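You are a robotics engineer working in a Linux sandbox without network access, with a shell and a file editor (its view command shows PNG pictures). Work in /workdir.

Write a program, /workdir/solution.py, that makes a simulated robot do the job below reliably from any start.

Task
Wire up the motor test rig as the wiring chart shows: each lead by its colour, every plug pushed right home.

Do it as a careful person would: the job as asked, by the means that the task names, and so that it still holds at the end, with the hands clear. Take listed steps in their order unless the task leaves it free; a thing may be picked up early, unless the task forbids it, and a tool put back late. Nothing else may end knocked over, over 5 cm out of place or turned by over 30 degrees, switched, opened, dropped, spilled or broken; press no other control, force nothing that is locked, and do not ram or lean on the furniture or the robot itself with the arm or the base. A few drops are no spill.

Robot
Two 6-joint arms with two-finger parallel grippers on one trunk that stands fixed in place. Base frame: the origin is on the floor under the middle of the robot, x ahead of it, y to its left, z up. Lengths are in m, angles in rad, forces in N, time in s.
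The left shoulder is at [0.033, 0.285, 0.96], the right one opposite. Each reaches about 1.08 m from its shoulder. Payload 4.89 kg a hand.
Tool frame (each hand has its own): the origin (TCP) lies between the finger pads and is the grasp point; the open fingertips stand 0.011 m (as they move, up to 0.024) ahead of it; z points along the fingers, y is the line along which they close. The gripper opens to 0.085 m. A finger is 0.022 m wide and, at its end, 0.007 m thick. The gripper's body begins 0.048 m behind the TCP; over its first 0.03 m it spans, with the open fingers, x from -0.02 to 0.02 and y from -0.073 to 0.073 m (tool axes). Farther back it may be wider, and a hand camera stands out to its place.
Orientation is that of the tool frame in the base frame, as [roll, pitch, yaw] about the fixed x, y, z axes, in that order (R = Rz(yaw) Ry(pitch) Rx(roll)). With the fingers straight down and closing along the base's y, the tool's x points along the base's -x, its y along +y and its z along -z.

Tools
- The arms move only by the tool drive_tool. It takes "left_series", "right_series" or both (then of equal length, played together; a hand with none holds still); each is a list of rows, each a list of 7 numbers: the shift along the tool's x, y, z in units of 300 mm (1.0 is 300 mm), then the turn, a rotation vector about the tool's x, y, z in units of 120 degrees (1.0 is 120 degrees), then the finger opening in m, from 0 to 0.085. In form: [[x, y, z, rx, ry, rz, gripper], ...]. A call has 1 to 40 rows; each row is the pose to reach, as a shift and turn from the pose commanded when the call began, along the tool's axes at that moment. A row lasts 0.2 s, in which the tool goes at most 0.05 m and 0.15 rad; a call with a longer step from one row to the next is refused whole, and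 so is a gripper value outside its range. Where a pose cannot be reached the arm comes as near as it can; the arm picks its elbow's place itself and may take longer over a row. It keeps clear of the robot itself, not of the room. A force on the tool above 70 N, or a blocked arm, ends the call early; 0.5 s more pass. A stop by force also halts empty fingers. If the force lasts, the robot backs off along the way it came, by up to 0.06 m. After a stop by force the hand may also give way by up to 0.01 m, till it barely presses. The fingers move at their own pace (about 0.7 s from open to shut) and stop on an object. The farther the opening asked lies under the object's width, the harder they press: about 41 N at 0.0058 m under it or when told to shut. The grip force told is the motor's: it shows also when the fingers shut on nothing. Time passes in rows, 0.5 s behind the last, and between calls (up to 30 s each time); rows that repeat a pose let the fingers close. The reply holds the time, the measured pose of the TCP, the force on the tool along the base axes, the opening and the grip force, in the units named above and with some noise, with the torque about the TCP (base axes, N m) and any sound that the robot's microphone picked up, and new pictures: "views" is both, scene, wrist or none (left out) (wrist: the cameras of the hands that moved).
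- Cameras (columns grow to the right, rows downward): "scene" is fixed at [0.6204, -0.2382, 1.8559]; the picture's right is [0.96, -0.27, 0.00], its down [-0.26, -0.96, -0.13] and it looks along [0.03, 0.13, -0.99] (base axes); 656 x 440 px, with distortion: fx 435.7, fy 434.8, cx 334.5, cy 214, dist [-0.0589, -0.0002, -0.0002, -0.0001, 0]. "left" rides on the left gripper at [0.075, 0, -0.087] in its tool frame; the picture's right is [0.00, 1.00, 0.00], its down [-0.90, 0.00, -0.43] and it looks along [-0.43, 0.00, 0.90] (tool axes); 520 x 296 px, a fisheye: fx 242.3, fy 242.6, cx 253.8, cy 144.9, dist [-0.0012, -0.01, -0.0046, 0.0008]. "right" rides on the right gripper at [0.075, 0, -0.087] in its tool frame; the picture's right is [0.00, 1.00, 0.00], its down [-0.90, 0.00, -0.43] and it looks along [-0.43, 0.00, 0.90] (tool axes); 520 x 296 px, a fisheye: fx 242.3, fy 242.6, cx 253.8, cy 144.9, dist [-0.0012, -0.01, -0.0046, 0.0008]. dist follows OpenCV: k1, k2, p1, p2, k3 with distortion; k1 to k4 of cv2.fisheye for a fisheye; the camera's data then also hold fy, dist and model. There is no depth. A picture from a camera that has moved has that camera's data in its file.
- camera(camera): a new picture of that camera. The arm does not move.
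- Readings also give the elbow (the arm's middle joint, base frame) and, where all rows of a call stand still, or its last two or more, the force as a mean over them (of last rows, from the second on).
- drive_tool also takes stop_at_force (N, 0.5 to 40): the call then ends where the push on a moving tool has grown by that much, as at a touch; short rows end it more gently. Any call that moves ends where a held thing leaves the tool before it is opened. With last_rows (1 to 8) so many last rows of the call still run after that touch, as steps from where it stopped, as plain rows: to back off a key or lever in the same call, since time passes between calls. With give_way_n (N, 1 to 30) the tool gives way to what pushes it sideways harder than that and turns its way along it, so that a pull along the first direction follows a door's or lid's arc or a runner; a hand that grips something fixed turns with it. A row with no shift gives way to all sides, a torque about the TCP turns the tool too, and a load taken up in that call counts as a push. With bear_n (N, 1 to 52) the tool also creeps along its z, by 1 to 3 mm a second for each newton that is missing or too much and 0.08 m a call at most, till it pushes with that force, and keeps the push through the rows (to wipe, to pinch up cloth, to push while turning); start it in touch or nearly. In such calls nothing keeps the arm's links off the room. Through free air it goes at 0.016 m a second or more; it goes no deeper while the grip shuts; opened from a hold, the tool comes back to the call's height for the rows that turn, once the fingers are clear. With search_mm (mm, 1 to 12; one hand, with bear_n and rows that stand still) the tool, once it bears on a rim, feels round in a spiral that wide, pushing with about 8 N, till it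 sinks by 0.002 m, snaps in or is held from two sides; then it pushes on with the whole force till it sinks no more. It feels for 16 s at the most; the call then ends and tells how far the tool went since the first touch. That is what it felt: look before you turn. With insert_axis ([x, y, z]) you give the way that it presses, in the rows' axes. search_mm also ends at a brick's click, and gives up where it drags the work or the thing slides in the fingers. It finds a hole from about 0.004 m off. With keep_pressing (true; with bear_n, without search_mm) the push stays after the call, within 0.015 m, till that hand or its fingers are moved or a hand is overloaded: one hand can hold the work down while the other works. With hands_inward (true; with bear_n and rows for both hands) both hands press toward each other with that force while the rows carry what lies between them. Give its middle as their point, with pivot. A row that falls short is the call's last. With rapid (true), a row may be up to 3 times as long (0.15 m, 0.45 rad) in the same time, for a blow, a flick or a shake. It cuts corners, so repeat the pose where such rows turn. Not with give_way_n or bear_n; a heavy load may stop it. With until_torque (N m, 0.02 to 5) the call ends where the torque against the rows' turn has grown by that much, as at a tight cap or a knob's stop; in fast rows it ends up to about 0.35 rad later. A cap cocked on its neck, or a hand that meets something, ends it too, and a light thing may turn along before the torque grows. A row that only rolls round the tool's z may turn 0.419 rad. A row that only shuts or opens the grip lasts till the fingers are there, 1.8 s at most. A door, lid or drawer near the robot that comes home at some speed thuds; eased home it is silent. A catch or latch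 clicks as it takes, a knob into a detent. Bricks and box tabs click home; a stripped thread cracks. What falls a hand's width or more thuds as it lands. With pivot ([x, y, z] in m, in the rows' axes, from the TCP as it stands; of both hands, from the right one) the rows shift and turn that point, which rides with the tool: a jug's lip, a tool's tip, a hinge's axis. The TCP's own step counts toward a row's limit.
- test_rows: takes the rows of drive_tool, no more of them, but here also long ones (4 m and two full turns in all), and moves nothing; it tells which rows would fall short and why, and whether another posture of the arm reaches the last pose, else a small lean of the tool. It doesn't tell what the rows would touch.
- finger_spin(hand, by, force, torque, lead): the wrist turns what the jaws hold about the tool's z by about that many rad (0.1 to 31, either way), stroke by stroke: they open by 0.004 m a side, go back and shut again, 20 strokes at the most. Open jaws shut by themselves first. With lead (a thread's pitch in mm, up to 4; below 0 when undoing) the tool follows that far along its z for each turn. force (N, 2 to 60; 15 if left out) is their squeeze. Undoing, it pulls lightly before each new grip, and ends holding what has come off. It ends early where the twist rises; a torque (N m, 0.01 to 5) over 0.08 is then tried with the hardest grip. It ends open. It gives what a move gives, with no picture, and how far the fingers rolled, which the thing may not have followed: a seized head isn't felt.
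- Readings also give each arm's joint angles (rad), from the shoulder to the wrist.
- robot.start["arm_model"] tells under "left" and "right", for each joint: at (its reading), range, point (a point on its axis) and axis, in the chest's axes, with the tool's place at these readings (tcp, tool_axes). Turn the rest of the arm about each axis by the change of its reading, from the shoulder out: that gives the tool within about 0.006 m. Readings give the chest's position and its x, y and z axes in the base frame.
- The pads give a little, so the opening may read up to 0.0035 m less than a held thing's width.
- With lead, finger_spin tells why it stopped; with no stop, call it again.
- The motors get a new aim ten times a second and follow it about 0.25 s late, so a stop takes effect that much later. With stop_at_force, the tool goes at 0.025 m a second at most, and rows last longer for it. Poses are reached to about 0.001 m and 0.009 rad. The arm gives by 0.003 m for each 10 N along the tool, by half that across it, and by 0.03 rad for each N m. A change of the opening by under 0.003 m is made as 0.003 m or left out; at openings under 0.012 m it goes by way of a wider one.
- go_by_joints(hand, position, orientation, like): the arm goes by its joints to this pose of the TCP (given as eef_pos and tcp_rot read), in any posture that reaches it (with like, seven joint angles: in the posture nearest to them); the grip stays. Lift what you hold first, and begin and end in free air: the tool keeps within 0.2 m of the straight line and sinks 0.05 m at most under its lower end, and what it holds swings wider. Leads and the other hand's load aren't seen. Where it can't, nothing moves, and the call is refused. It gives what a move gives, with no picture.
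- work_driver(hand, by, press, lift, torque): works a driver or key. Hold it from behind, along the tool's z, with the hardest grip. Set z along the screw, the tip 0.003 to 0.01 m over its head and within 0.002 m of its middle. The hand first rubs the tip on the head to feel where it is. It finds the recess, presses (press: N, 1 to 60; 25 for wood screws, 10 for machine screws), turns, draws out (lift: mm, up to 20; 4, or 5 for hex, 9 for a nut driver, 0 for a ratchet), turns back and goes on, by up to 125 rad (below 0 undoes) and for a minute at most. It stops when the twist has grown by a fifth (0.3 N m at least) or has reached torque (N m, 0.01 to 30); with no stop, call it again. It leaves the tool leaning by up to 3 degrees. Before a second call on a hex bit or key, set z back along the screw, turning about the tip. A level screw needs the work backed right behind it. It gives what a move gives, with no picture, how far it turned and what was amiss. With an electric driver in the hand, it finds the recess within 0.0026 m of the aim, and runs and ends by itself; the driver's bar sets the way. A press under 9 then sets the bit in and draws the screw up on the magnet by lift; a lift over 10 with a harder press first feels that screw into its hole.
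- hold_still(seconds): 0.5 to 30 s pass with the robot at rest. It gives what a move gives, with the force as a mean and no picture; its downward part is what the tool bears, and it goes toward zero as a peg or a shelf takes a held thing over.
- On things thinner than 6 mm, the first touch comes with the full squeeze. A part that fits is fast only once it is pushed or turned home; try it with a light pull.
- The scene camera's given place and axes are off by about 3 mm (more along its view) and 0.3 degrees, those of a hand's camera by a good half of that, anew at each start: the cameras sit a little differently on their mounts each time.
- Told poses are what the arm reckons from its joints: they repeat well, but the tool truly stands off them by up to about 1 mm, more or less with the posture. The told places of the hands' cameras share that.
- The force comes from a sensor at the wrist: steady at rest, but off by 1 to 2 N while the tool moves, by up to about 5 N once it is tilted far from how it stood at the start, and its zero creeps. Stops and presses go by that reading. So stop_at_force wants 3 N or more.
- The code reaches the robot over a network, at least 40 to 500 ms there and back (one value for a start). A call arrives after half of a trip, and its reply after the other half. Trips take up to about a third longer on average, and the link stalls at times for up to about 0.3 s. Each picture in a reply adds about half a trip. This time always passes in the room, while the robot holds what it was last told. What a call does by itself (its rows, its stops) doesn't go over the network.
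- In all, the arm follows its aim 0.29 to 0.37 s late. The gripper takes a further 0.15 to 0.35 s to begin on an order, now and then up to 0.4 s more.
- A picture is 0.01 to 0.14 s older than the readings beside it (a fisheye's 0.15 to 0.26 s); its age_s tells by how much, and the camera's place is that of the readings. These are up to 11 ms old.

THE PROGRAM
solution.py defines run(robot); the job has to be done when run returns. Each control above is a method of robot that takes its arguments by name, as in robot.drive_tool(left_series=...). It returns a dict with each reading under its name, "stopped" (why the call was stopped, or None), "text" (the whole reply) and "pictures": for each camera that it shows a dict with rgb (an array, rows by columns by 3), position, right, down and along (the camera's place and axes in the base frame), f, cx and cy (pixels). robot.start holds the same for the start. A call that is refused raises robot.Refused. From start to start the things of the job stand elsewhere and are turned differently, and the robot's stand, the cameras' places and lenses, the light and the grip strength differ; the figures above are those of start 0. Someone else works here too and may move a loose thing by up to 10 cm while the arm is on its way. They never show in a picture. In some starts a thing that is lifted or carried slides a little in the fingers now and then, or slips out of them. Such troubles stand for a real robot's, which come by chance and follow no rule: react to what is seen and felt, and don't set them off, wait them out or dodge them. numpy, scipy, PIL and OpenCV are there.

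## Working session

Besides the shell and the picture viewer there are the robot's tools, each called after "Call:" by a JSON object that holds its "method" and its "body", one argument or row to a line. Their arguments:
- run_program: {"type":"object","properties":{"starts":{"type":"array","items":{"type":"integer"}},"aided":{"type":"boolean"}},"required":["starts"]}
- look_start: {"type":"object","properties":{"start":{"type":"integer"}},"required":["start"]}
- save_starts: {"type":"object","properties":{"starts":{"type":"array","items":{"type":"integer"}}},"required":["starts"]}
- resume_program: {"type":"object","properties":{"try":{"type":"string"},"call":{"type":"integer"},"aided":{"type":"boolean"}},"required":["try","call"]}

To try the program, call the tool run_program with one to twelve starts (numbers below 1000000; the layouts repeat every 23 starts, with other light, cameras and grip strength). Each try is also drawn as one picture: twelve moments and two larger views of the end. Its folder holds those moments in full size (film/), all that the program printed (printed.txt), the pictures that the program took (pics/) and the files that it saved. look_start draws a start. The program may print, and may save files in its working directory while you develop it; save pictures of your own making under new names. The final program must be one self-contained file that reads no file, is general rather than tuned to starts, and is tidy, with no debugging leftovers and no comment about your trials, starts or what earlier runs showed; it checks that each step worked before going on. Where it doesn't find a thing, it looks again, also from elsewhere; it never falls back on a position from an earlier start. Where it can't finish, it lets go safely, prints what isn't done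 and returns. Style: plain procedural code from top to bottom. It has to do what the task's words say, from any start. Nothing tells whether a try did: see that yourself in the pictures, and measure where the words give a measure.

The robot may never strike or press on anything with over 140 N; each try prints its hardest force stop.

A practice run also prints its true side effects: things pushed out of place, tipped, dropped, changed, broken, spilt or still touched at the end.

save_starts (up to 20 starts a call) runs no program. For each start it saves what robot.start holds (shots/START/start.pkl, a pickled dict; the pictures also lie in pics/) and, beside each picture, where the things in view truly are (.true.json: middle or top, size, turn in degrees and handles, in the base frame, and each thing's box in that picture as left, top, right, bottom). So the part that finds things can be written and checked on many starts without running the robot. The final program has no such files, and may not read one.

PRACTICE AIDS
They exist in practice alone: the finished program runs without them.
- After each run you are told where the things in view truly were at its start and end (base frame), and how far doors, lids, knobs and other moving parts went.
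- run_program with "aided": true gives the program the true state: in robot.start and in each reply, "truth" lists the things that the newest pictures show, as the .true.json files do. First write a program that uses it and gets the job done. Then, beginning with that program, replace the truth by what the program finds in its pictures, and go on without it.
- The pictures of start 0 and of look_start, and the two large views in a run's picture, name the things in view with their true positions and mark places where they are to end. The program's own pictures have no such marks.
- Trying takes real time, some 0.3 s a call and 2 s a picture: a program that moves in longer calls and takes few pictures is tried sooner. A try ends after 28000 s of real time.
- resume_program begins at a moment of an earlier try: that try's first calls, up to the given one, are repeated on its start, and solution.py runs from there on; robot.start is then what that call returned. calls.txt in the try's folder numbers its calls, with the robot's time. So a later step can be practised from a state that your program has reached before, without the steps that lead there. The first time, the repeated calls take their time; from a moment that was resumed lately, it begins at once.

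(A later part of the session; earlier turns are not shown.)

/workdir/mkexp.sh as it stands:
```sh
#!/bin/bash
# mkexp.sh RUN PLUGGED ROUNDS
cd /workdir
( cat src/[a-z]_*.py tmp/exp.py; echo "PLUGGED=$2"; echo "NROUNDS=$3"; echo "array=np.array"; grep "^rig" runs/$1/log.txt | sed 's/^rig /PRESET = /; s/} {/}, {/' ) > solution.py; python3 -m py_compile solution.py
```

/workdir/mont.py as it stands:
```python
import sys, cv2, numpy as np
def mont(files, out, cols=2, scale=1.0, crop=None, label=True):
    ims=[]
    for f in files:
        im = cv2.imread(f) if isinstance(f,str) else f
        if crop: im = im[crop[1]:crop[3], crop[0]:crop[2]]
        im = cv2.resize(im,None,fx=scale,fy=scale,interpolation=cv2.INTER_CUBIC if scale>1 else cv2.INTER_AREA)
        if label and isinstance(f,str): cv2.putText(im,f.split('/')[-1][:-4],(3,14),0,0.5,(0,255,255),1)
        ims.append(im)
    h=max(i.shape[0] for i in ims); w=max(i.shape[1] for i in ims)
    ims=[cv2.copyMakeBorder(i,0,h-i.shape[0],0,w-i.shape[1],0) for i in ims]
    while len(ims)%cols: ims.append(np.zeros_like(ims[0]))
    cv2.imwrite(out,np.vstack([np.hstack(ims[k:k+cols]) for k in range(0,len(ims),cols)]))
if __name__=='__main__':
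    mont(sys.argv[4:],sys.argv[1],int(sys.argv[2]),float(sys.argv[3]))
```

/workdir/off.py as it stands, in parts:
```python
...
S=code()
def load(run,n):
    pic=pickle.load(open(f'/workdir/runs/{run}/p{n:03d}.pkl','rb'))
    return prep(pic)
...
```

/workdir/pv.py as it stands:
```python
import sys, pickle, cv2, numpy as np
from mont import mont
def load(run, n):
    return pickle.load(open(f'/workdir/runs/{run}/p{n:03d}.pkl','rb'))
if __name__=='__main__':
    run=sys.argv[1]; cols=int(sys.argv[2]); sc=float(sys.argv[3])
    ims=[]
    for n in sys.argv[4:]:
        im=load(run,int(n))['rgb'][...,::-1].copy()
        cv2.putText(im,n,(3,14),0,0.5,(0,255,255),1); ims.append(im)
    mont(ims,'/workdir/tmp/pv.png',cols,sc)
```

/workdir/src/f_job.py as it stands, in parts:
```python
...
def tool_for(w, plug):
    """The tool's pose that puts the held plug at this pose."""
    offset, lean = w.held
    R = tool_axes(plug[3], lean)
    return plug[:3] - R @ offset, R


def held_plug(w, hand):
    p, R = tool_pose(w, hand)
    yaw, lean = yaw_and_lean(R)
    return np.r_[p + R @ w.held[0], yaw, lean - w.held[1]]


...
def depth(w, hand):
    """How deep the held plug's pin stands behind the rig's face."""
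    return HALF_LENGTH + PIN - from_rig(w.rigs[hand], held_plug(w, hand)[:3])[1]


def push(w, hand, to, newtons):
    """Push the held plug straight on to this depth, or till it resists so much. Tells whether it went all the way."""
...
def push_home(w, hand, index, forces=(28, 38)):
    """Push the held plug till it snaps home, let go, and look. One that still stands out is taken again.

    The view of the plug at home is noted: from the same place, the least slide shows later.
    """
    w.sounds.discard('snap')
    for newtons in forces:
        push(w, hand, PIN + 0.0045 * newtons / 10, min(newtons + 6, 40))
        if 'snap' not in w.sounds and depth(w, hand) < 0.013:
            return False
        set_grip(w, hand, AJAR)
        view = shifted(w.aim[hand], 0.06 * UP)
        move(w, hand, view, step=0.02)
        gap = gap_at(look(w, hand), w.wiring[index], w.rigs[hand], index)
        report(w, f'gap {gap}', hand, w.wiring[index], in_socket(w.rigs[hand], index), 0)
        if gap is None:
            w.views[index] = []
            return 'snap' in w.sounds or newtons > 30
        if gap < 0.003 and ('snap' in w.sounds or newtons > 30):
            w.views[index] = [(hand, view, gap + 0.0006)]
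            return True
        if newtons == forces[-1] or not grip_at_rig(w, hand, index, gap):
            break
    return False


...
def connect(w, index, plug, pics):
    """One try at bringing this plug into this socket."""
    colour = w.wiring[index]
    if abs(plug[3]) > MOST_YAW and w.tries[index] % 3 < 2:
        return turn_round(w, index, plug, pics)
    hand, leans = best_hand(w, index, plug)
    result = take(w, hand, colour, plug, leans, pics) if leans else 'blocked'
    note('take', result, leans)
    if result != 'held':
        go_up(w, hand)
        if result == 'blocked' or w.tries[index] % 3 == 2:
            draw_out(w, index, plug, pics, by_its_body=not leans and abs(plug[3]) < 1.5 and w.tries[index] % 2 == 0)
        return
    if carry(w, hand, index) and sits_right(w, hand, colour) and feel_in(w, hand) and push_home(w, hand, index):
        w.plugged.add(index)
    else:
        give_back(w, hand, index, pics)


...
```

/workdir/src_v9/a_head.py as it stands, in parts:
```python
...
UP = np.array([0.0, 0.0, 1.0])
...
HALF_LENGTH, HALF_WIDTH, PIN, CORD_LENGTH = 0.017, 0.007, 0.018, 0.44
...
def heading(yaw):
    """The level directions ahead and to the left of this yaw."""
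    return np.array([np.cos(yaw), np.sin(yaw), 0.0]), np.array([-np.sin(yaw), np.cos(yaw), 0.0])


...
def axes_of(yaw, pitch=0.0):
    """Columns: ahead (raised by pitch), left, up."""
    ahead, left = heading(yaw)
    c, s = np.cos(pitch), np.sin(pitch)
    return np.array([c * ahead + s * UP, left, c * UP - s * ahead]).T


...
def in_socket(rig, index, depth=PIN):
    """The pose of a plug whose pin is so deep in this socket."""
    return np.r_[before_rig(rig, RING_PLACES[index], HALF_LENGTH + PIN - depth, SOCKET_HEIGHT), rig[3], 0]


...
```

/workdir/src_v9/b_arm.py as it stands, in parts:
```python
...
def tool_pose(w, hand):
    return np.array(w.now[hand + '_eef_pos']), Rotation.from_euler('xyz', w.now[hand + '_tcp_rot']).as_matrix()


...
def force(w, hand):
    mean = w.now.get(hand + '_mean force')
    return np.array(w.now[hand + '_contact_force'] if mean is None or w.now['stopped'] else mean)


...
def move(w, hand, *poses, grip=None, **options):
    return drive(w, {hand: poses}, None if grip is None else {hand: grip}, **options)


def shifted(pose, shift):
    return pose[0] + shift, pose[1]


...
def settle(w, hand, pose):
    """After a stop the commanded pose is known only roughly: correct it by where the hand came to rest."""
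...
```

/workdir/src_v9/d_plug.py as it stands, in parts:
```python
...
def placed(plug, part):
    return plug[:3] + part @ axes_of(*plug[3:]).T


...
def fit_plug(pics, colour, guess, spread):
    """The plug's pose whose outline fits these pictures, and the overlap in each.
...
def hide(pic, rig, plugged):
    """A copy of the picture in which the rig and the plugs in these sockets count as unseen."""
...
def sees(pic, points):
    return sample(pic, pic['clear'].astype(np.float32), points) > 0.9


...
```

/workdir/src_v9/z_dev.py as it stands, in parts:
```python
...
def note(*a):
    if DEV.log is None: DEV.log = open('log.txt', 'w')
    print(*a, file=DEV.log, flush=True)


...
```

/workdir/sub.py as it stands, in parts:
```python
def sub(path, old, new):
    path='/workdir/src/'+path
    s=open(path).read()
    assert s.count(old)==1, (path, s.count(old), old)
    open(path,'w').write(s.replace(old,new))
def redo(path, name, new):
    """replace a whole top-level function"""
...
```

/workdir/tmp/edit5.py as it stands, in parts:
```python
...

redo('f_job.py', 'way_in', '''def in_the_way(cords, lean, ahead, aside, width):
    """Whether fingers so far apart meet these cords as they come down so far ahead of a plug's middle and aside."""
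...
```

View /workdir/tmp/pv.png

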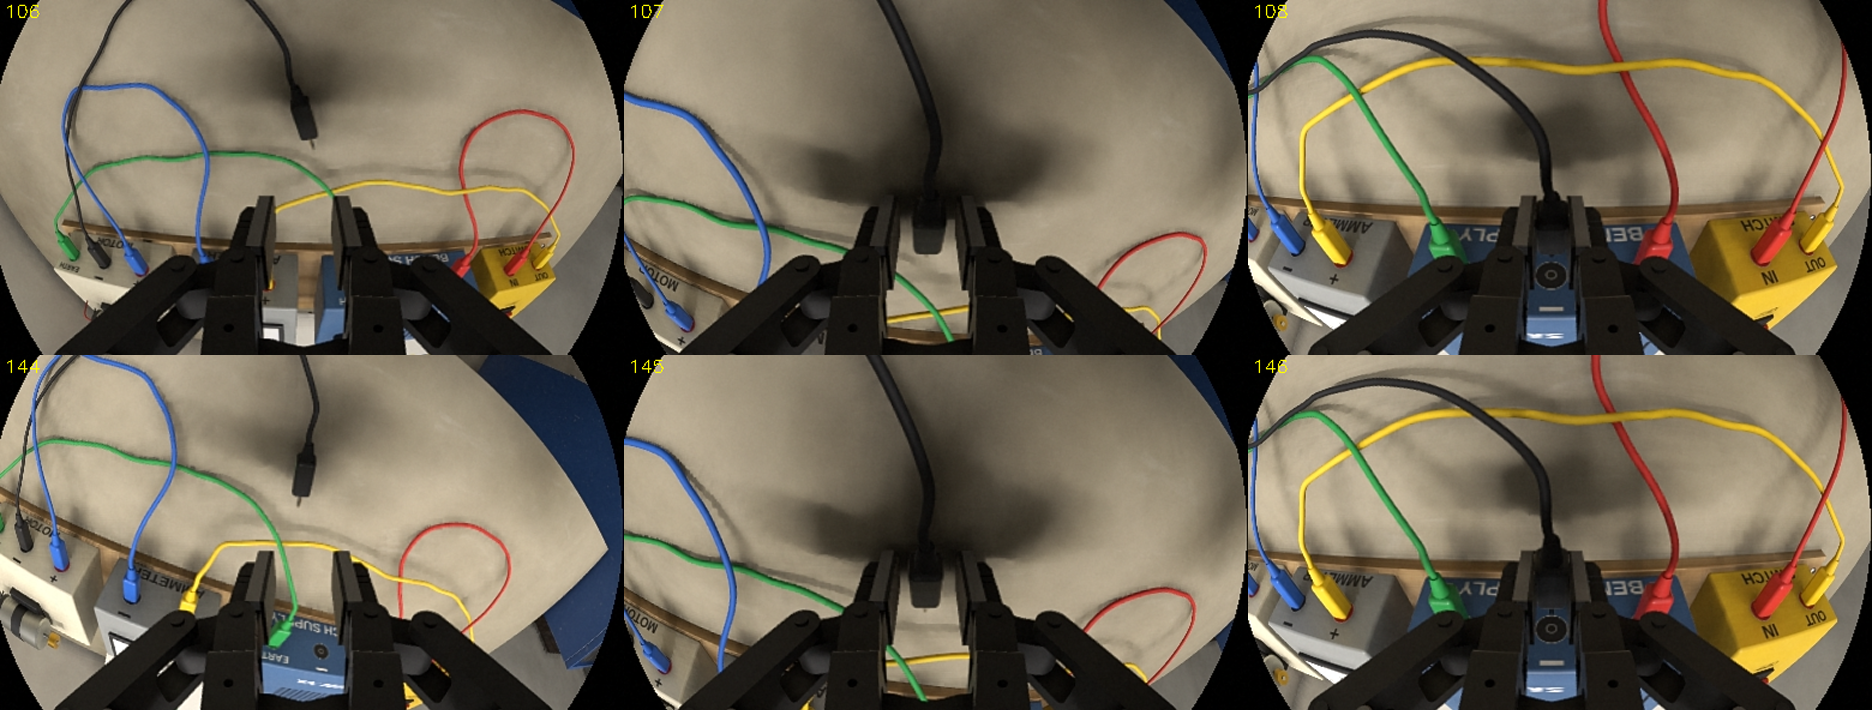

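```bash
cd /workdir && cat > t54.py <<'EOF'
import pickle,re,numpy as np
from off import *
R=pickle.load(open('tmp/t50.pkl','rb'))
logs={}; out=[]
for run,n,colour,ov,wd,c,N,seen in R:
    pic=pickle.load(open(f'runs/{run}/p{n:03d}.pkl','rb'))
    T=[t for t in pic['truth'] if t['name'].startswith(colour) and t['name'].endswith('plug')]
    if not T: continue
    t=min(T,key=lambda t:np.linalg.norm(np.array(t['centre'])-seen[:3]))
    L=logs.setdefault(run,open(f'runs/{run}/log.txt').read().split('\n'))
    i=next(i for i,l in enumerate(L) if l.startswith(f'  p{n:03d} down'))
    j=next((k for k in range(i,len(L)) if L[k].startswith('ROUND')),len(L))
    seg=L[i:j]
    first=next((l for l in seg if l.startswith('push 0.007')),None)
    front=next((l for l in seg if ' front ' in l),'')
    m=re.search(r'held-err \[(.*?)\]',front)
    out.append((run,n,colour,round(ov,2),round(90-t.get('tilt',90),1),round(t['centre'][2],4),first and first.split()[3],any(l.startswith('searched') for l in seg),any('snap' in l for l in seg),m and np.array(m[1].split(),float)))
pickle.dump(out,open('tmp/t54.pkl','wb'))
print(len(out), t)
for r in out:
    if abs(r[4])>2.5 or r[6]=='False' or (r[9] is not None and abs(r[9][4])>3): print(*r)
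EOF
python3 t54.py
```

```text
625 {'name': 'blue plug', 'centre': [0.718, -0.214, 0.747], 'size': [0.014, 0.014, 0.052], 'yaw': -107.0, 'tilt': 90, 'foot_top_z': [0.74, 0.754]}
012_start118 77 blue 0.94 0 0.747 False True True [-1.7 -0.1  0.9  0.   0. ]
012_start121 48 red 0.89 0 0.747 False True True [-1.3 -0.3  0.8  0.5 -0.2]
012_start123 12 yellow 0.9 0 0.747 True False True [-1.5 -0.5 -0.7 -0.1  4.1]
012_start125 36 black 0.67 8 0.748 True False True [-1.1  0.6 -1.7  0.2  0.1]
012_start125 42 blue 0.9 0 0.747 True False True [-2.2 -0.1  0.2  0.2  3.1]
012_start125 55 red 0.92 3 0.747 True False True [-0.1 -0.4 -0.  -0.6 -2. ]
012_start132 42 yellow 0.88 0 0.747 False False True [-1.5  0.3  0.3  0.1 -0.1]
012_start135 36 black 0.71 17 0.749 True False True [  0.5   0.7   1.9   0.  -10.2]
015_start141 30 black 0.74 4 0.748 True False True [-0.3  0.2 -0.7 -0.2 -4.1]
015_start153 48 red 0.95 0 0.747 True False True [-1.5  0.5 -0.7 -0.2  4.2]
015_start156 39 green 0.95 0 0.747 True False True [-1.   0.8  0.9 -0.1  7.3]
015_start158 36 black 0.8 17 0.749 False True True [ -2.7   0.    0.3   0.6 -11.9]
015_start158 53 black 0.55 10 0.751 False True True [ -1.9   1.9   0.2 -13.2 -10. ]
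015_start159 36 green 0.93 1 0.747 True False True [-1.4  0.2 -1.  -0.1  4.9]
015_start159 48 yellow 0.92 0 0.747 False False True [-1.9  0.2  0.5 -0.3 -0.2]
019_start162 53 yellow 0.9 0 0.747 False False True [-2.1  0.2  0.3  0.1 -0. ]
019_start162 68 yellow 0.9 6 0.748 False False True [-2.6 -0.5  0.5  0.2 -5.2]
019_start162 73 yellow 0.92 4 0.748 True False True [ 0.4 -0.5 -0.2 -0.2 -3.9]
019_start173 54 green 0.87 0 0.747 True False True [ 0.1 -0.3  0.   0.   5.1]
019_start177 36 yellow 0.93 0 0.747 True False True [-1.9 -0.2 -0.3 -0.4  3.1]
019_start177 42 red 0.9 0 0.747 False True True [-0.6  0.2  0.2 -0.  -1.2]
019_start180 67 red 0.8 3 0.75 True False True [ 4.9  0.6  0.8 -0.1 -1. ]
019_start183 30 black 0.77 3 0.747 True False True [-1.1 -0.5  1.3  0.2 -2.8]
019_start183 57 red 0.89 0 0.747 False True True [-1.2 -0.3  0.3  0.  -0.1]
024_start1012 12 black 0.74 0 0.747 True False True [-1.5  0.2  1.5 -0.3  4. ]
024_start1012 57 green 0.95 0 0.747 False True True [-1.2  0.4  2.   0.1 -1.3]
024_start1014 48 red 0.93 0 0.747 False True True [-0.5  0.2  0.8  0.1 -0.5]
024_start1015 30 black 0.76 5 0.748 True False True [ 3.   0.9  0.1  0.6 -4.7]
024_start1016 36 green 0.92 0 0.747 True False True [-1.9  0.1 -0.   0.1  3.2]
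024_start1016 60 red 0.95 0 0.747 True False True [-0.  -0.3 -1.   0.   3.1]
024_start1019 45 yellow 0.92 0 0.747 True False True [-1.9 -0.3 -2.1  0.1  5.3]
024_start1019 67 yellow 0.9 2 0.747 False True True [-0.5  0.1 -0.8 -0.2 -2. ]
024_start1021 12 yellow 0.88 0 0.747 True False True [-3.3 -0.3 -0.1  0.2  3.1]
024_start1032 18 red 0.89 0 0.747 False True True [-0.9  0.7 -0.8  0.7  0.1]
024_start1032 24 green 0.92 1 0.747 False True True [-0.5  0.2 -0.   0.2  0.5]
024_start1032 36 yellow 0.91 -4 0.749 True False True [-0.6 -0.  -1.8  0.7  4. ]
024_start1032 54 black 0.64 3 0.747 True False True [ 0.1 -0.7  0.2 -0.2 -1.8]
025_start2001 67 green 0.9 0 0.747 True False True [-1.8 -0.  -0.3 -0.1  4. ]
025_start2005 58 green 0.88 0 0.747 True False True [-0.9 -0.1  0.  -0.2  3.1]
025_start2005 67 green 0.78 13 0.749 True False True [  1.    0.6   0.2   0.  -14. ]
025_start2009 43 green 0.91 -7 0.75 True False True [ 0.8 -0.5 -0.2  0.3  0. ]
025_start2011 64 red 0.95 0 0.747 False True True [-1.  -0.1 -0.3 -0.4 -0.1]
025_start2017 74 red 0.87 5 0.748 True False True [ 0.1  0.6 -0.6  0.1 -5.1]
025_start2021 57 blue 0.92 0 0.747 True False True [-0.3  0.3 -0.2  0.1  3.8]
025_start2021 95 black 0.57 6 0.76 None False False None
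025_start2021 110 black 0.64 14 0.749 False True True [  0.3   0.2  -0.1  -0.3 -10.2]
025_start2023 54 yellow 0.95 0 0.747 True False True [-1.4  0.2 -0.3  0.2  3.1]
025_start2023 63 black 0.72 0 0.747 True False True [-2.3  0.3 -0.1  0.1  3.1]
025_start2023 69 red 0.9 3 0.747 None False False None
025_start2023 95 blue 0.67 0 0.747 True False True [-21.5   0.5 -20.5   6.7  36.8]
025_start2023 104 blue 0.87 -3 0.748 False True False [-1.2 -0.1 -2.5 -0.1  8. ]
025_start2023 109 blue 0.84 0 0.747 True False True [-6.7 -0.2 -0.8 -0.1  4.2]
```

```bash
cd /workdir && cat > t55.py <<'EOF'
import pickle,re,glob,numpy as np,sys
from off import *
from multiprocessing import Pool
def cases():
    out=[]
    for d in sorted(glob.glob('runs/0[123][0-9]_*')):
        if int(d[5:8]) not in (12,15,19,24,25,28,30): continue
        try: L=open(d+'/log.txt').read().split('\n')
        except: continue
        for i,l in enumerate(L):
            m=re.match(r'  p(\d+) high (\w) (\w+) \[(.*?)\] ov ([\d.]+)',l)
            if m and float(m[5])>0.55: out.append((d[5:],int(m[1]),m[3],np.array(m[4].split(),float)))
    return out
def one(c):
    run,n,colour,plug=c
    high,a,b=[load(run,k) for k in (n,n-1,n-2)]
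    if a['width']<0.08 or b['width']<0.08: return None
    pics=[S.hide(p,high['rig'],high['plugged']) for p in (high,a,b)]
    T=[t for t in high['truth'] if t['name'].startswith(colour) and t['name'].endswith('plug')]
    t=min(T,key=lambda t:np.linalg.norm(np.array(t['centre'])-plug[:3])) if T else {}
    use=[p for p in pics[1:] if S.sees(p,plug[None,None,:3])[0,0] and np.linalg.norm(p['position']-plug[:3])<0.55]
    fit,ov=S.fit_plug([pics[0]]+use,colour,plug,[0.01,0.01,0.004,0.3,0.3])
    return run,n,colour,len(use),90-t.get('tilt',np.nan),np.degrees(fit[4]),(fit[2]-plug[2])*1000,ov
if __name__=='__main__':
    with Pool(8) as P: R=[r for r in P.map(one,cases(),4) if r]
    pickle.dump(R,open('tmp/t55.pkl','wb'))
    for col in S.COLOURS:
        v=np.array([r[5] for r in R if r[2]==col and r[4]==0]); print(col,len(v),np.percentile(v,[0,1,5,50,95,99,100]).round(1))
    for r in R:
        if abs(r[4])>4.5 or r[5]<-6: print(*r[:5],*np.round(r[5:],2))
EOF
nproc; time OMP_NUM_THREADS=1 OPENBLAS_NUM_THREADS=1 python3 t55.py
```

```text
2
red 118 [-10.4  -9.8  -8.3  -1.5   4.2   8.1   9.2]
yellow 122 [-9.4 -8.  -5.   0.9  5.6  9.8 12.4]
black 116 [-4.3 -2.9 -2.5 -0.4  3.9 10.7 11.6]
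green 115 [-25.4 -10.4  -4.   -0.5   2.9   5.9   7.9]
blue 141 [-20.1 -14.8  -8.6  -0.8   7.2  14.2  29.8]
012_start118 56 green 1 6 -4.12 0.34 0.93
012_start121 47 red 1 0 -8.25 5.52 0.88
012_start122 38 yellow 2 0 -7.41 1.49 0.81
012_start122 65 green 2 7 -6.27 5.16 0.61
012_start122 69 green 2 7 -5.38 2.19 0.66
012_start122 85 green 2 7 -5.63 4.9 0.81
012_start122 89 green 2 7 -6.4 5.09 0.61
012_start122 93 green 2 7 -5.34 3.24 0.65
012_start122 109 green 2 7 -6.06 5.14 0.61
012_start122 113 green 2 7 -4.19 3.28 0.64
012_start122 117 green 2 7 -6.37 5.27 0.82
012_start122 131 green 2 7 -6.56 5.29 0.62
012_start122 135 green 2 7 -3.82 2.36 0.64
012_start123 40 green 2 6 -9.35 5.87 0.66
012_start123 62 green 2 5 -8.6 5.23 0.65
012_start123 66 green 2 4 -7.98 5.96 0.45
012_start123 76 green 2 4 -9.5 6.05 0.69
012_start123 80 green 2 3 -6.26 3.21 0.61
012_start123 99 black 2 -5 3.43 1.36 0.69
012_start124 47 red 1 0 -8.13 6.27 0.87
012_start124 93 blue 1 0 -9.9 7.6 0.56
012_start125 27 blue 1 0 -6.09 1.14 0.82
012_start125 31 blue 2 0 -17.21 2.36 0.65
012_start125 35 black 2 8 2.74 -1.92 0.63
012_start125 86 blue 2 0 -8.63 1.5 0.8
012_start135 23 green 1 1 -6.17 2.63 0.87
012_start135 35 black 2 6 -3.94 -0.45 0.75
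012_start135 65 blue 1 0 -10.04 7.83 0.85
015_start147 53 red 1 0 -6.28 4.2 0.89
015_start148 29 green 2 2 -6.87 1.77 0.72
015_start153 59 red 1 0 -7.97 6.9 0.86
015_start158 35 black 2 6 -4.22 3.02 0.7
015_start158 52 black 2 8 -6.57 2.63 0.66
015_start158 63 red 1 0 -9.22 5.24 0.89
015_start158 78 blue 1 0 -9.12 5.82 0.78
015_start159 29 blue 1 0 -6.07 3.09 0.78
019_start161 44 red 1 0 -7.06 3.59 0.91
019_start161 50 green 1 1 -6.16 2.25 0.85
019_start162 67 yellow 2 5 -2.05 2.36 0.74
019_start163 47 red 1 0 -8.68 6.39 0.87
019_start166 60 red 1 0 -9.66 5.59 0.88
019_start167 53 red 1 0 -8.0 7.63 0.88
019_start173 47 red 1 0 -9.33 6.84 0.85
019_start175 41 yellow 1 0 -6.44 2.11 0.81
019_start177 54 red 1 0 -6.01 4.34 0.9
019_start179 47 red 1 0 -9.84 7.5 0.82
019_start180 66 red 1 3 -12.87 2.4 0.83
024_start1012 73 blue 1 0 -6.14 4.13 0.87
024_start1013 77 blue 1 0 -7.64 5.92 0.82
024_start1014 47 red 1 0 -7.99 6.84 0.87
024_start1015 29 black 2 5 -1.73 1.59 0.79
024_start1015 47 red 1 0 -6.68 3.78 0.91
024_start1016 29 blue 1 0 -6.69 4.43 0.86
024_start1019 55 green 2 0 -25.45 4.61 0.29
024_start1021 59 red 1 0 -10.44 8.87 0.83
024_start1022 29 green 2 1 -7.08 2.19 0.7
024_start1032 74 blue 1 0 -7.52 2.85 0.87
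025_start2001 48 yellow 2 0 -8.13 -0.67 0.61
025_start2001 60 blue 1 0 -11.08 4.07 0.77
025_start2003 35 yellow 2 0 -9.39 1.19 0.74
025_start2005 11 blue 1 0 -8.25 5.41 0.88
025_start2005 47 blue 1 0 -7.39 4.49 0.77
025_start2005 66 green 1 13 -11.09 3.72 0.87
025_start2007 67 green 2 0 -11.29 1.97 0.69
025_start2009 11 blue 1 0 -6.53 4.87 0.9
025_start2009 17 blue 1 0 -7.19 4.33 0.82
025_start2015 72 blue 1 0 -9.07 6.48 0.79
025_start2015 76 blue 1 6 -5.22 0.67 0.74
025_start2017 73 red 1 5 -4.7 -1.17 0.84
025_start2021 56 blue 1 0 -6.37 5.56 0.89
025_start2021 87 black 2 12 -8.8 2.91 0.31
025_start2021 91 black 2 4 -8.36 11.81 0.63
025_start2021 94 black 2 4 -7.06 10.26 0.71
025_start2021 105 black 2 15 -10.24 3.33 0.54
025_start2021 109 black 2 14 -11.43 3.02 0.73
025_start2023 94 blue 1 0 -20.13 7.0 0.67
028_start2005 27 green 2 -10 11.68 1.11 0.74
028_start2005 30 green 2 -10 2.59 5.75 0.8
030_start3000 29 green 2 nan -6.01 1.93 0.59
030_start3005 78 red 1 nan -8.63 6.7 0.87
030_start3007 62 red 1 nan -6.75 3.86 0.9
030_start3010 92 black 2 nan -13.67 3.42 0.67
030_start3010 97 black 2 nan -10.29 1.72 0.76
030_start3010 106 black 2 nan -11.01 1.95 0.72
030_start3010 124 black 2 nan -8.07 1.21 0.66
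030_start3010 135 black 2 nan -10.72 2.57 0.71
030_start3010 144 black 2 nan -8.46 2.44 0.76
real	1m4.267s
user	2m1.498s
sys	0m5.123s
```

```bash
cd /workdir && cat > t56.py <<'EOF'
import re,glob,numpy as np
for d in sorted(glob.glob('runs/0[123][0-9]_*')):
    if int(d[5:8]) not in (12,15,19,24,25,28,30): continue
    L=open(d+'/log.txt').read().split('\n')
    for i,l in enumerate(L):
        if not l.startswith('searched'): continue
        c=next(x for x in L[i::-1] if x.startswith('      c'))
        c0=next(x for x in L[i::-1] if x.startswith('      c') and x!=c)
        g=lambda c,k: np.array(re.search(k+r'\[(.*?)\]',c)[1].split(),float)
        e,r=g(c,' e')+g(c0,' e')*[0,1,1],g(c,' r')+g(c0,' r')
        front=next(x for x in L[i::-1] if ' front ' in x); m=re.search(r'held-err \[(.*?)\]',front)
        j=next((k for k in range(i,len(L)) if L[k].startswith('ROUND')),len(L))
        pushes=[' '.join(x.split()[3:6])+(' snap' if 'snap' in x else '') for x in L[i:j] if x.startswith('push')]
        print(d[5:],front.split()[3],'rise %.1f side %.1f'%(e[2]-r[1]*0.043,e[1]+r[2]*0.043),'dz %.1f ry %.0f rz %.0f'%(e[2],r[1],r[2]),l.split()[1],m and m[1].split()[2::2],re.search(r'\): (.{14})',c) and re.search(r'\): (.{14})',c)[1],pushes[:2])
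EOF
python3 t56.py; grep -A16 'push 0.007 10 False' runs/030_start3005/log.txt | cut -c1-220 | head -24
```

```text
012_start118 blue rise -0.0 side -0.5 dz 1.1 ry 26 rz 0 13.7 ['0.9', '0.'] it sank and be ['False depth 14.2', 'False depth 21.2 snap']
012_start121 red rise 0.2 side 0.7 dz 1.6 ry 32 rz 7 13.3 ['0.8', '-0.2'] it sank and be ['False depth 13.5', 'False depth 19.5 snap']
015_start158 black rise 4.1 side 1.4 dz 8.6 ry 105 rz 42 5.5 ['0.3', '-11.9'] it sank and be ['False depth 5.8']
015_start158 black rise 2.9 side -0.1 dz 3.7 ry 18 rz -39 5.5 ['0.2', '-10.'] it sank and be ['False depth 6.0']
019_start177 red rise 0.2 side 0.7 dz 1.3 ry 26 rz 5 13.4 ['0.2', '-1.2'] it sank and be ['False depth 15.5', 'False depth 19.2 snap']
019_start183 red rise -0.1 side 0.1 dz 1.2 ry 30 rz 2 13.3 ['0.3', '-0.1'] it sank and be ['True depth 20.9 snap']
024_start1012 green rise 0.1 side -0.1 dz 1.2 ry 26 rz 3 12.8 ['2.', '-1.3'] it sank and be ['False depth 13.0', 'False depth 19.3 snap']
024_start1014 red rise 0.0 side 0.7 dz 1.2 ry 27 rz 6 14.1 ['0.8', '-0.5'] it sank and be ['False depth 19.6 snap']
024_start1019 yellow rise 0.6 side -0.2 dz 1.6 ry 23 rz -4 12.2 ['-0.8', '-2.'] it sank and be ['True depth 20.7 snap']
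024_start1032 red rise -0.0 side 1.2 dz 0.8 ry 19 rz 2 14.2 ['-0.8', '0.1'] it sank and be ['True depth 20.3 snap']
024_start1032 green rise 0.5 side 0.0 dz 0.9 ry 10 rz 5 14.9 ['-0.', '0.5'] it sank and be ['True depth 20.8 snap']
025_start2011 red rise -0.1 side 0.9 dz 1.1 ry 28 rz -13 13.2 ['-0.3', '-0.1'] it sank and be ['True depth 21.7 snap']
025_start2021 black rise 2.3 side 0.6 dz 4.6 ry 53 rz -5 5.0 ['-0.1', '-10.2'] it sank and be ['True depth 22.6', 'True depth 25.3 snap']
025_start2023 blue rise -5.6 side 0.0 dz -4.7 ry 21 rz 7 6.0 ['-2.5', '8.'] it sank and be ['False depth 9.5']
030_start3004 blue rise -5.2 side -0.0 dz -4.4 ry 19 rz -8 6.0 None it sank and be ['False depth 8.3']
030_start3004 blue rise -0.0 side 0.1 dz 1.4 ry 33 rz -11 13.9 None it sank and be ['True depth 20.1 snap']
030_start3005 black rise 0.1 side 0.1 dz 1.3 ry 29 rz -7 13.7 None it sank and be ['False depth 13.9', 'False depth 20.7 snap']
030_start3010 black rise 4.2 side -0.5 dz 7.6 ry 79 rz -7 6.6 None it sank and be ['True depth 22.2']
030_start3010 black rise 3.6 side 0.8 dz 4.6 ry 24 rz 28 5.0 None it sank and be ['True depth 21.8']
030_start3010 black rise 4.1 side 0.2 dz 5.9 ry 43 rz -9 6.1 None it sank and be ['True depth 21.5']
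030_start3010 black rise 6.4 side -1.5 dz 7.8 ry 32 rz 3 8.7 None None ['True depth 23.7']
030_start3010 black rise 1.4 side -0.3 dz 4.5 ry 73 rz -29 6.9 None it sank and be ['True depth 24.3', 'True depth 25.6 snap']
push 0.007 10 False depth 2.6 [ 0.   0.6 -1.2] {'pop', 'snap'}
      c128 t297.0 r [ 0.83  -0.347  0.815] e[11.6  0.   1.6] r[-5. 24. -6.] F[-2.  1. -1.] w0.0139 stopped in row 3 (right hand): it sank and bears again, or is held from two sides; the com
searched 13.7 [-1.7  0.7 -1.3]
      c129 t299.6 r [ 0.831 -0.347  0.815] e[-16.4   0.1   0.2] r[ 0. 13. -2.] F[-7.  0.  1.] w0.0139 stopped in row 9 (right hand): the force on the tool changed by as much as was asked; the 
push 0.0306 34 False depth 13.9 [-6.9  0.3  0.7] {'pop'}
      c130 t301.9 r [ 0.831 -0.347  0.815] e[-3.  -0.1  0. ] r[ 2. -0.  0.] F[-15.   1.   1.] w0.0139 
      c131 t304.8 r [ 0.831 -0.347  0.815] e[-3.1 -0.1 -0.1] r[ 2. -2.  0.] F[-0.  1. -1.] w0.0257 
      c132 t306.8 r [ 0.834 -0.347  0.874] e[ 0.3  0.  -0.7] r[ -5. -13.   1.] F[-1.  1. -1.] w0.0257 
  p042 gap 0.003696441876580754 r black [ 0.843 -0.347  0.793 -0.001  0.   ] ov 0.00
      c134 t309.3 r [ 0.832 -0.347  0.864] e[ 0.5  0.3 -0.3] r[ -2. -10.  -1.] F[-0.  1. -1.] w0.0257 l [0.529 0.317 1.07 ] e[-1.2 -0.8 -1.3] r[ 8. -0. -1.] F[ 0. -0. -0.] w0.0852 
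      c135 t311.0 r [ 0.832 -0.347  0.834] e[ 0.7  0.2 -0.6] r[-2. -8. -1.] F[-0.  1. -1.] w0.0257 
      c136 t314.0 r [ 0.832 -0.347  0.814] e[ 0.4  0.2 -0.5] r[-2. -8. -1.] F[-0.  1. -1.] w0.0257 
      c137 t316.1 r [ 0.832 -0.347  0.814] e[ 0.4  0.3 -0.4] r[ 1. -8. -0.] F[-1.  1. -1.] w0.0139 
      TEXT ['heard: snap'] 'snap'
      c138 t319.8 r [ 0.838 -0.347  0.814] e[-13.7   0.1  -0.1] r[ 2.  6. -2.] F[-5.  0.  1.] w0.0139 stopped in row 14 (right hand): the force on the tool changed by as much as was asked; the
push 0.03509999999999999 40 False depth 20.7 [-5.3  0.   0.6] {'pop', 'snap'}
      c139 t321.9 r [ 0.838 -0.347  0.814] e[-3.1  0.1 -0.2] r[-2. -4. -1.] F[-14.   1.   2.] w0.0139 
```

```bash
cd /workdir && cat > t57.py <<'EOF'
import re,glob,numpy as np
n=0
for d in sorted(glob.glob('runs/0[123][0-9]_*')):
    if int(d[5:8]) not in (12,15,19,24,25,28,30): continue
    L=open(d+'/log.txt').read().split('\n')
    S=[l for l in L if not l.startswith('      ')]
    for i,l in enumerate(S):
        if l.startswith('push 0.007') and (l.split()[3]=='False' and float(l.split()[5])>4 or 'False' in l and float(l.split()[5])<-4): print(d[5:],'FIRST',l[:60],'|',S[i+1][:70])
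        if not l.startswith('push') or l.startswith('push 0.007'): continue
        n+=1
        if 'snap' in l: continue
        prev=S[i-1].split(); g=next((x for x in S[i+1:i+3] if ' gap ' in x),None)
        if 'inspect' in S[i-1] or l.split()[2]=='40' and 'gap' in S[i-1] and float(S[i-1].split()[2])<0.002: continue
        print(d[5:],' '.join(l.split()[2:9]),'| prev',' '.join(prev[:6])[:40],'| gap',g and g.split()[2][:7])
print(n)
EOF
python3 t57.py; grep -B22 -A12 'thud' runs/030_start3005/log.txt | cut -c1-200 | grep -v '^      c' 
```

```text
012_start118 28 False depth 14.2 [-0.9 0.1 -0.9] | prev searched 13.7 [-1.1 -0.7 0.3] | gap 0.00397
012_start121 28 False depth 13.5 [-1.9 -1.2 1.9] | prev searched 13.3 [ 0.3 -1.3 1.4] | gap 0.00448
012_start125 28 False depth 16.4 [ 5.3 1.2 | prev push 0.007 10 True depth 6.2 | gap 0.00146
012_start132 FIRST push 0.007 10 False depth 4.3 [0.2 2.6 1.8] {'snap'} | push 0.0306 28 False depth 20.4 [-1.3  1.   2.9] {'snap'}
012_start135 28 False depth 7.0 [-3.8 -0.1 2.4] | prev push 0.007 10 True depth 7.0 | gap None
015_start158 34 False depth 5.8 [-4.4 0.2 1.5] | prev searched 5.5 [-2.4 0.2 0.4] | gap None
015_start158 34 False depth 6.0 [-5.2 -0.4 0.9] | prev searched 5.5 [-2. -1.1 0.8] | gap None
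019_start162 34 False depth 3.2 [-0.9 1.3 -0.3] | prev push 0.007 10 False depth 3.0 | gap None
019_start177 34 False depth 15.5 [ 1.8 0.8 | prev searched 13.4 [-1.5 -0.6 -0.1] | gap 0.00354
024_start1012 34 False depth 13.0 [-4.5 -1.4 2.6] | prev searched 12.8 [0.2 0.7 1.4] | gap 0.00523
024_start1019 34 False depth 12.4 [-1.6 0. 2.5] | prev push 0.007 10 True depth 5.6 | gap None
025_start2005 34 True depth 21.4 [-29.4 -5.2 5.3] | prev push 0.007 10 True depth 6.4 | gap None
025_start2009 34 False depth 16.3 [-4.6 1. 1.9] | prev push 0.007 10 True depth 6.7 | gap 0.00248
025_start2021 34 True depth 22.6 [-25.4 2.2 -1.7] | prev searched 5.0 [-0.8 -1.6 0.4] | gap 0.00457
025_start2023 34 False depth 16.4 [-9.4 -1.2 2.5] | prev push 0.007 10 True depth 3.9 | gap None
025_start2023 34 False depth 9.5 [-3.8 -1.3 1.6] | prev searched 6.0 [-2.3 1. -0.1] | gap None
030_start3004 34 False depth 8.3 [-0.1 -1.1 -0.9] | prev searched 6.0 [-0.8 -0.4 0. ] | gap None
030_start3005 34 False depth 13.9 [-6.9 0.3 0.7] | prev searched 13.7 [-1.7 0.7 -1.3] | gap 0.00369
030_start3010 34 True depth 25.2 [-27.7 5.4 3. | prev push 0.007 10 True depth 3.0 | gap None
030_start3010 34 True depth 22.2 [-25.7 4.2 2.7] | prev searched 6.6 [-1.7 0.3 -0.2] | gap None
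030_start3010 34 True depth 21.8 [-29. 6.3 2.5] | prev searched 5.0 [-1.3 1.5 -0.7] | gap None
030_start3010 34 True depth 21.5 [-28.8 2.8 4. | prev searched 6.1 [-0.1 -1.7 -0.9] | gap None
030_start3010 34 True depth 23.7 [-24.9 -2.7 2.2] | prev searched 8.7 [-7.6 0.2 0.6] | gap None
030_start3010 34 True depth 24.3 [-19.8 0.9 -2.7] | prev searched 6.9 [-2.1 0.1 -0.6] | gap 0.00601
795
  p035 high r black [ 0.771 -0.111  0.748  0.087 -0.   ] ov 0.78
way [0.1, 0.024, 0.0, 0.0] 552
short 0.0
  p036 down r black [ 0.77  -0.111  0.748  0.073  0.001] ov 0.66
off [0. 0. 0.] False
touch 0.0145
free 0 0.055
take held [0.25, 0.45, 0.1, 0.6]
      TEXT ['heard: pop, thud'] 'pop, thud'
ROUND 5 missing set() tries {3: 1, 4: 1, 6: 1, 9: 1, 8: 1}
socket 8 black [ 0.746 -0.112  0.748 -0.273  0.   ]
  p039 high r black [ 0.747 -0.114  0.747 -0.25   0.   ] ov 0.88
way [0.25, 0.0, 0.0, 0.0] 0
short 0.0
  p040 down r black [ 0.747 -0.115  0.748 -0.249 -0.   ] ov 0.75
off [ 0.0003 -0.0002 -0.    ] False
```

```bash
cd /workdir && grep -B8 -A6 'thud' runs/030_start3005/log.txt | cut -c1-260; python3 pv.py 030_start3005 3 1.2 34 35 36 37 38 39; grep -B3 -A3 'True depth 21.4 .-29' runs/025_start2005/log.txt | cut -c1-150
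```

```text
      c106 t236.5 r [ 0.74  -0.114  0.844] e[-67.8 233.6  31.6] r[-4. -2. 83.] F[ 6. -0. -4.] w0.0139 stopped in row 5 (right hand): the force on the tool changed by as much as was asked; the 
      c107 t238.2 r [ 0.738 -0.113  0.843] e[ 0.1 -0.4 -1. ] r[ 2. -3. -3.] F[ 9. -0. -5.] w0.0139 
      c108 t240.0 r [ 0.736 -0.113  0.79 ] e[-2.4  0.3  1.2] r[4. 0. 3.] F[-0.  0. -1.] w0.0139 
      c109 t242.9 r [ 0.736 -0.112  0.77 ] e[-2.1  0.8  0.9] r[5. 0. 3.] F[2. 0. 0.] w0.0139 
      c110 t245.3 r [ 0.736 -0.114  0.77 ] e[-2.8 -0.5  1. ] r[4. 0. 3.] F[ 2. -2.  0.] w0.0252 
      c111 t247.4 r [ 0.74  -0.114  0.857] e[ 1.9 -1.1 -3.7] r[-5. -3. -6.] F[ 16.  -1. -11.] w0.0252 
      c112 t249.1 r [ 0.74  -0.114  0.857] e[ 1.8 -1.  -3.6] r[-5. -5. -6.] F[ 16.  -1. -12.] w0.0252 
      c113 t250.7 r [ 0.74  -0.114  0.857] e[ 1.7 -1.  -3.6] r[-5. -3. -6.] F[ 16.  -1. -12.] w0.0252 
      TEXT ['heard: pop, thud'] 'pop, thud'
      c114 t254.0 l [0.66  0.198 0.978] e[-0.9 -0.2 -2.6] r[ 7. -0.  2.] F[-0. -0.  1.] w0.0852 r [ 0.659 -0.403  0.981] e[-0.4 -0.8  0.2] r[ 6.  1. 10.] F[-1. -0. -0.] w0.0852 
ROUND 5 missing set() tries {3: 1, 4: 1, 6: 1, 9: 1, 8: 1}
socket 8 black [ 0.746 -0.112  0.748 -0.273  0.   ]
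      c117 t259.8 r [ 0.736 -0.11   0.869] e[-2.4  0.5  0.7] r[-0.  2.  6.] F[ 0.  1. -1.] w0.0260 l [0.529 0.318 1.07 ] e[-1.1 -0.7 -1.2] r[ 8. -0. -1.] F[ 0. -1. -0.] w0.0852 
      c118 t261.4 r [ 0.738 -0.11   0.868] e[-0.2  0.1  0. ] r[ 2.  2. -3.] F[-0.  1. -1.] w0.0260 
  p039 high r black [ 0.747 -0.114  0.747 -0.25   0.   ] ov 0.88
      c220 t505.9 r [ 0.82  -0.012  0.812] e[-0.5 -0.2  0.1] r[2. 0. 1.] F[-1. -0. -0.] w0.0141 
push 0.007 10 True depth 6.4 [-0.9 -0.1 -0.5] {'snap'}
      c221 t510.7 r [ 0.836 -0.011  0.814] e[-9.3  1.   2. ] r[-5. 23.  6.] F[-29.  -5.   5.] w0.0141 
push 0.0306 34 True depth 21.4 [-29.4  -5.2   5.3] set()
      c222 t512.3 r [ 0.835 -0.011  0.814] e[-0.3  0.1  0. ] r[ 1. -6.  8.] F[-3. -0. -1.] w0.0141 
      c223 t514.1 r [ 0.835 -0.011  0.814] e[-0.2  0.   0. ] r[ 1. -6.  8.] F[-1.  0. -0.] w0.0258 
      c224 t516.1 r [ 0.835 -0.011  0.874] e[-0.7 -0.2  0.1] r[ 1. -4.  8.] F[-1.  0. -0.] w0.0258 
```

View /workdir/tmp/pv.png

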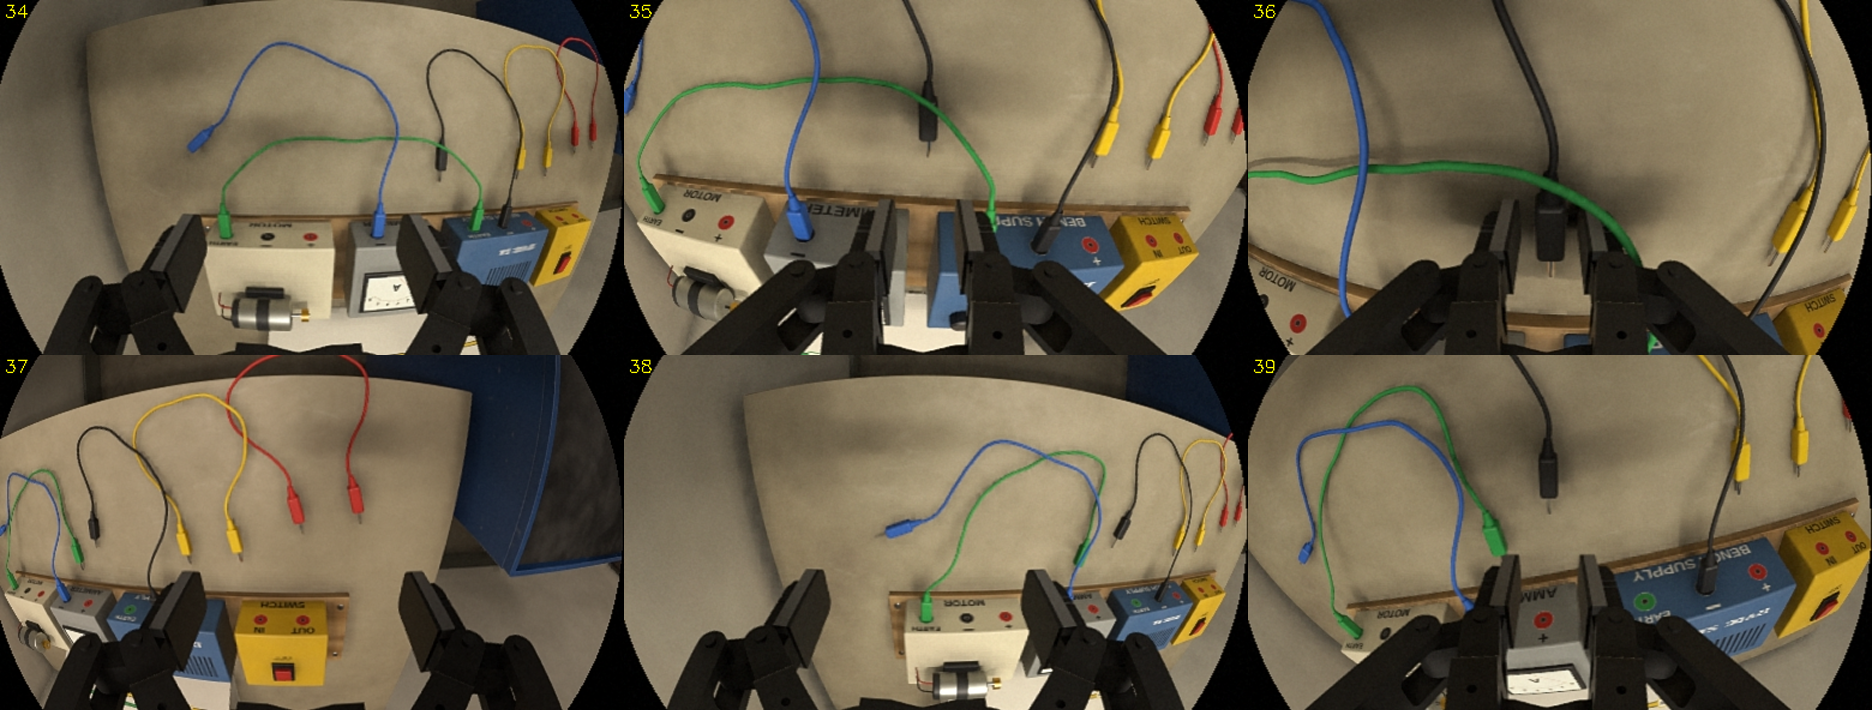

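```bash
cd /workdir && python3 - <<'EOF'
from sub import sub, redo
redo('f_job.py','feel_in','''def feel_in(w, hand, index):
    """Get the pin half way into the socket before it. One that sticks at its mouth is drawn back and levelled."""
    rig = w.rigs[hand]
    ahead = heading(rig[3])[0]
    for _ in range(3):
        push(w, hand, 0.011, 10)
        if not -0.004 < depth(w, hand) < 0.009:
            return depth(w, hand) > 0
        move(w, hand, w.aim[hand], bear_n=10, search_mm=5, insert_axis=(w.aim[hand][1].T @ ahead).tolist())
        w.aim[hand] = tool_pose(w, hand)
        note('searched', round(depth(w, hand) * 1000, 1), force(w, hand).round(1))
        if depth(w, hand) > 0.011:
            return move(w, hand, tool_for(w, in_socket(rig, index, depth(w, hand))))
        if depth(w, hand) < 0.003:
            return False
        reckon_slant(w, hand)
        near = tool_for(w, in_socket(rig, index, -0.008))
        move(w, hand, shifted(w.aim[hand], -0.016 * ahead), near, step=0.005)
        settle(w, hand, near)
    return False
''')
sub('f_job.py','''def feel_in(w, hand, index):''','''def reckon_slant(w, hand):
    """Work out how the plug sits in the fingers from the height at which its tip has found the hole.

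    One with its tip too low has rested on its front edge; one with its tip too high, on its rear edge.
    """
    p, R = tool_pose(w, hand)
    plug = held_plug(w, hand)
    tip = placed(plug, np.array([HALF_LENGTH + PIN, 0, 0]))
    high = w.rigs[hand][2] - tip[2]
    slant = np.clip(high / (PIN + 2 * HALF_LENGTH * (high > 0)), -0.3, 0.3)
    middle = tip + high * UP - (HALF_LENGTH + PIN) * axes_of(plug[3], plug[4] + slant)[:, 0]
    w.held = R.T @ (middle - p), w.held[1] - slant
    note('slant', round(high, 4), round(slant, 3))


def feel_in(w, hand, index):''')
sub('f_job.py','''feel_in(w, hand) and push_home(w, hand, index):
''','''feel_in(w, hand, index) and push_home(w, hand, index):
''')
sub('f_job.py','''        if 'snap' not in w.sounds and depth(w, hand) < 0.013:
''','''        slid = newtons < 30 and depth(w, hand) > PIN + 0.002
        if 'snap' not in w.sounds and (slid or depth(w, hand) < 0.013):
''')
EOF
grep -B2 "^ROUND 21" runs/030_start3010/log.txt | cut -c1-100; ./mkexp.sh 030_start3010 "[0,1,2,4,5,6,7,8,9]" 6
```

```text
      c375 t757.4 r [ 0.659 -0.091  0.86 ] e[-0.3 -0.3  0.3] r[3. 0. 8.] F[-1.  0. -0.] w0.0265 
      c376 t760.2 l [0.661 0.248 0.98 ] e[ 0.4 -0.4  0.1] r[ 0.  3. -4.] F[-0.  0.  0.] w0.0853 r [ 
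ROUND 21 missing set() tries {0: 1, 2: 1, 5: 1, 1: 1, 4: 1, 9: 1, 8: 2, 3: 10, 6: 2, 7: 1}
```

Call:
{"method": "resume_program", "body": {
  "try": "030_start3010",
  "call": 375,
  "aided": true
}}

```text
start 3010: the program ran to its end; ended at 826 s after 23 calls; force stops 0; side effects: none; picture: runs/031_start3010/film.png
truly, at the start (base frame, m): red lead middle [0.646, 0.238, 0.743]; red plug middle [0.769, 0.286, 0.747], turned -85.0 degrees; red plug middle [0.776, 0.214, 0.747], turned -85.0 degrees; yellow lead middle [0.618, 0.018, 0.743]; yellow plug middle [0.724, 0.103, 0.747], turned -69.0 degrees; yellow plug middle [0.744, 0.032, 0.747], turned -64.0 degrees; black lead middle [0.687, -0.106, 0.744]; black plug middle [0.818, -0.071, 0.747], turned -84.0 degrees; black plug middle [0.811, -0.143, 0.747], turned -93.0 degrees; green lead middle [0.643, -0.255, 0.743]; green plug middle [0.773, -0.22, 0.747], turned -93.0 degrees; green plug middle [0.769, -0.291, 0.747], turned -97.0 degrees; blue lead middle [0.638, -0.338, 0.744]; blue plug middle [0.765, -0.374, 0.747], turned -122.0 degrees; blue plug middle [0.728, -0.436, 0.747], turned -121.0 degrees
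truly, at the end (base frame, m): red lead middle [0.732, 0.146, 0.761]; red plug middle [0.854, 0.192, 0.792], turned -90.0 degrees; red plug middle [0.854, 0.101, 0.792], turned -90.0 degrees; yellow lead middle [0.766, 0.066, 0.771]; yellow plug middle [0.854, 0.248, 0.792], turned -90.0 degrees; yellow plug middle [0.854, -0.102, 0.792], turned -90.0 degrees; black lead middle [0.76, -0.125, 0.769]; black plug middle [0.854, 0.045, 0.792], turned -90.0 degrees; black plug middle [0.854, -0.297, 0.792], turned -90.0 degrees; green lead middle [0.762, -0.175, 0.76]; green plug middle [0.854, -0.011, 0.792], turned -90.0 degrees; green plug middle [0.854, -0.351, 0.792], turned -91.0 degrees; blue lead middle [0.73, -0.218, 0.762]; blue plug middle [0.854, -0.158, 0.792], turned -90.0 degrees; blue plug middle [0.854, -0.243, 0.792], turned -90.0 degrees; wiring chart middle [1.144, -0.001, 0.873], turned -89.0 degrees
truly, parts that move: radio tuning knob turns from 0 (shut) to 270 (open) degrees: 0 at the start, 0 to 0 on the way, 0 at the end
All ten plugs are home.
```

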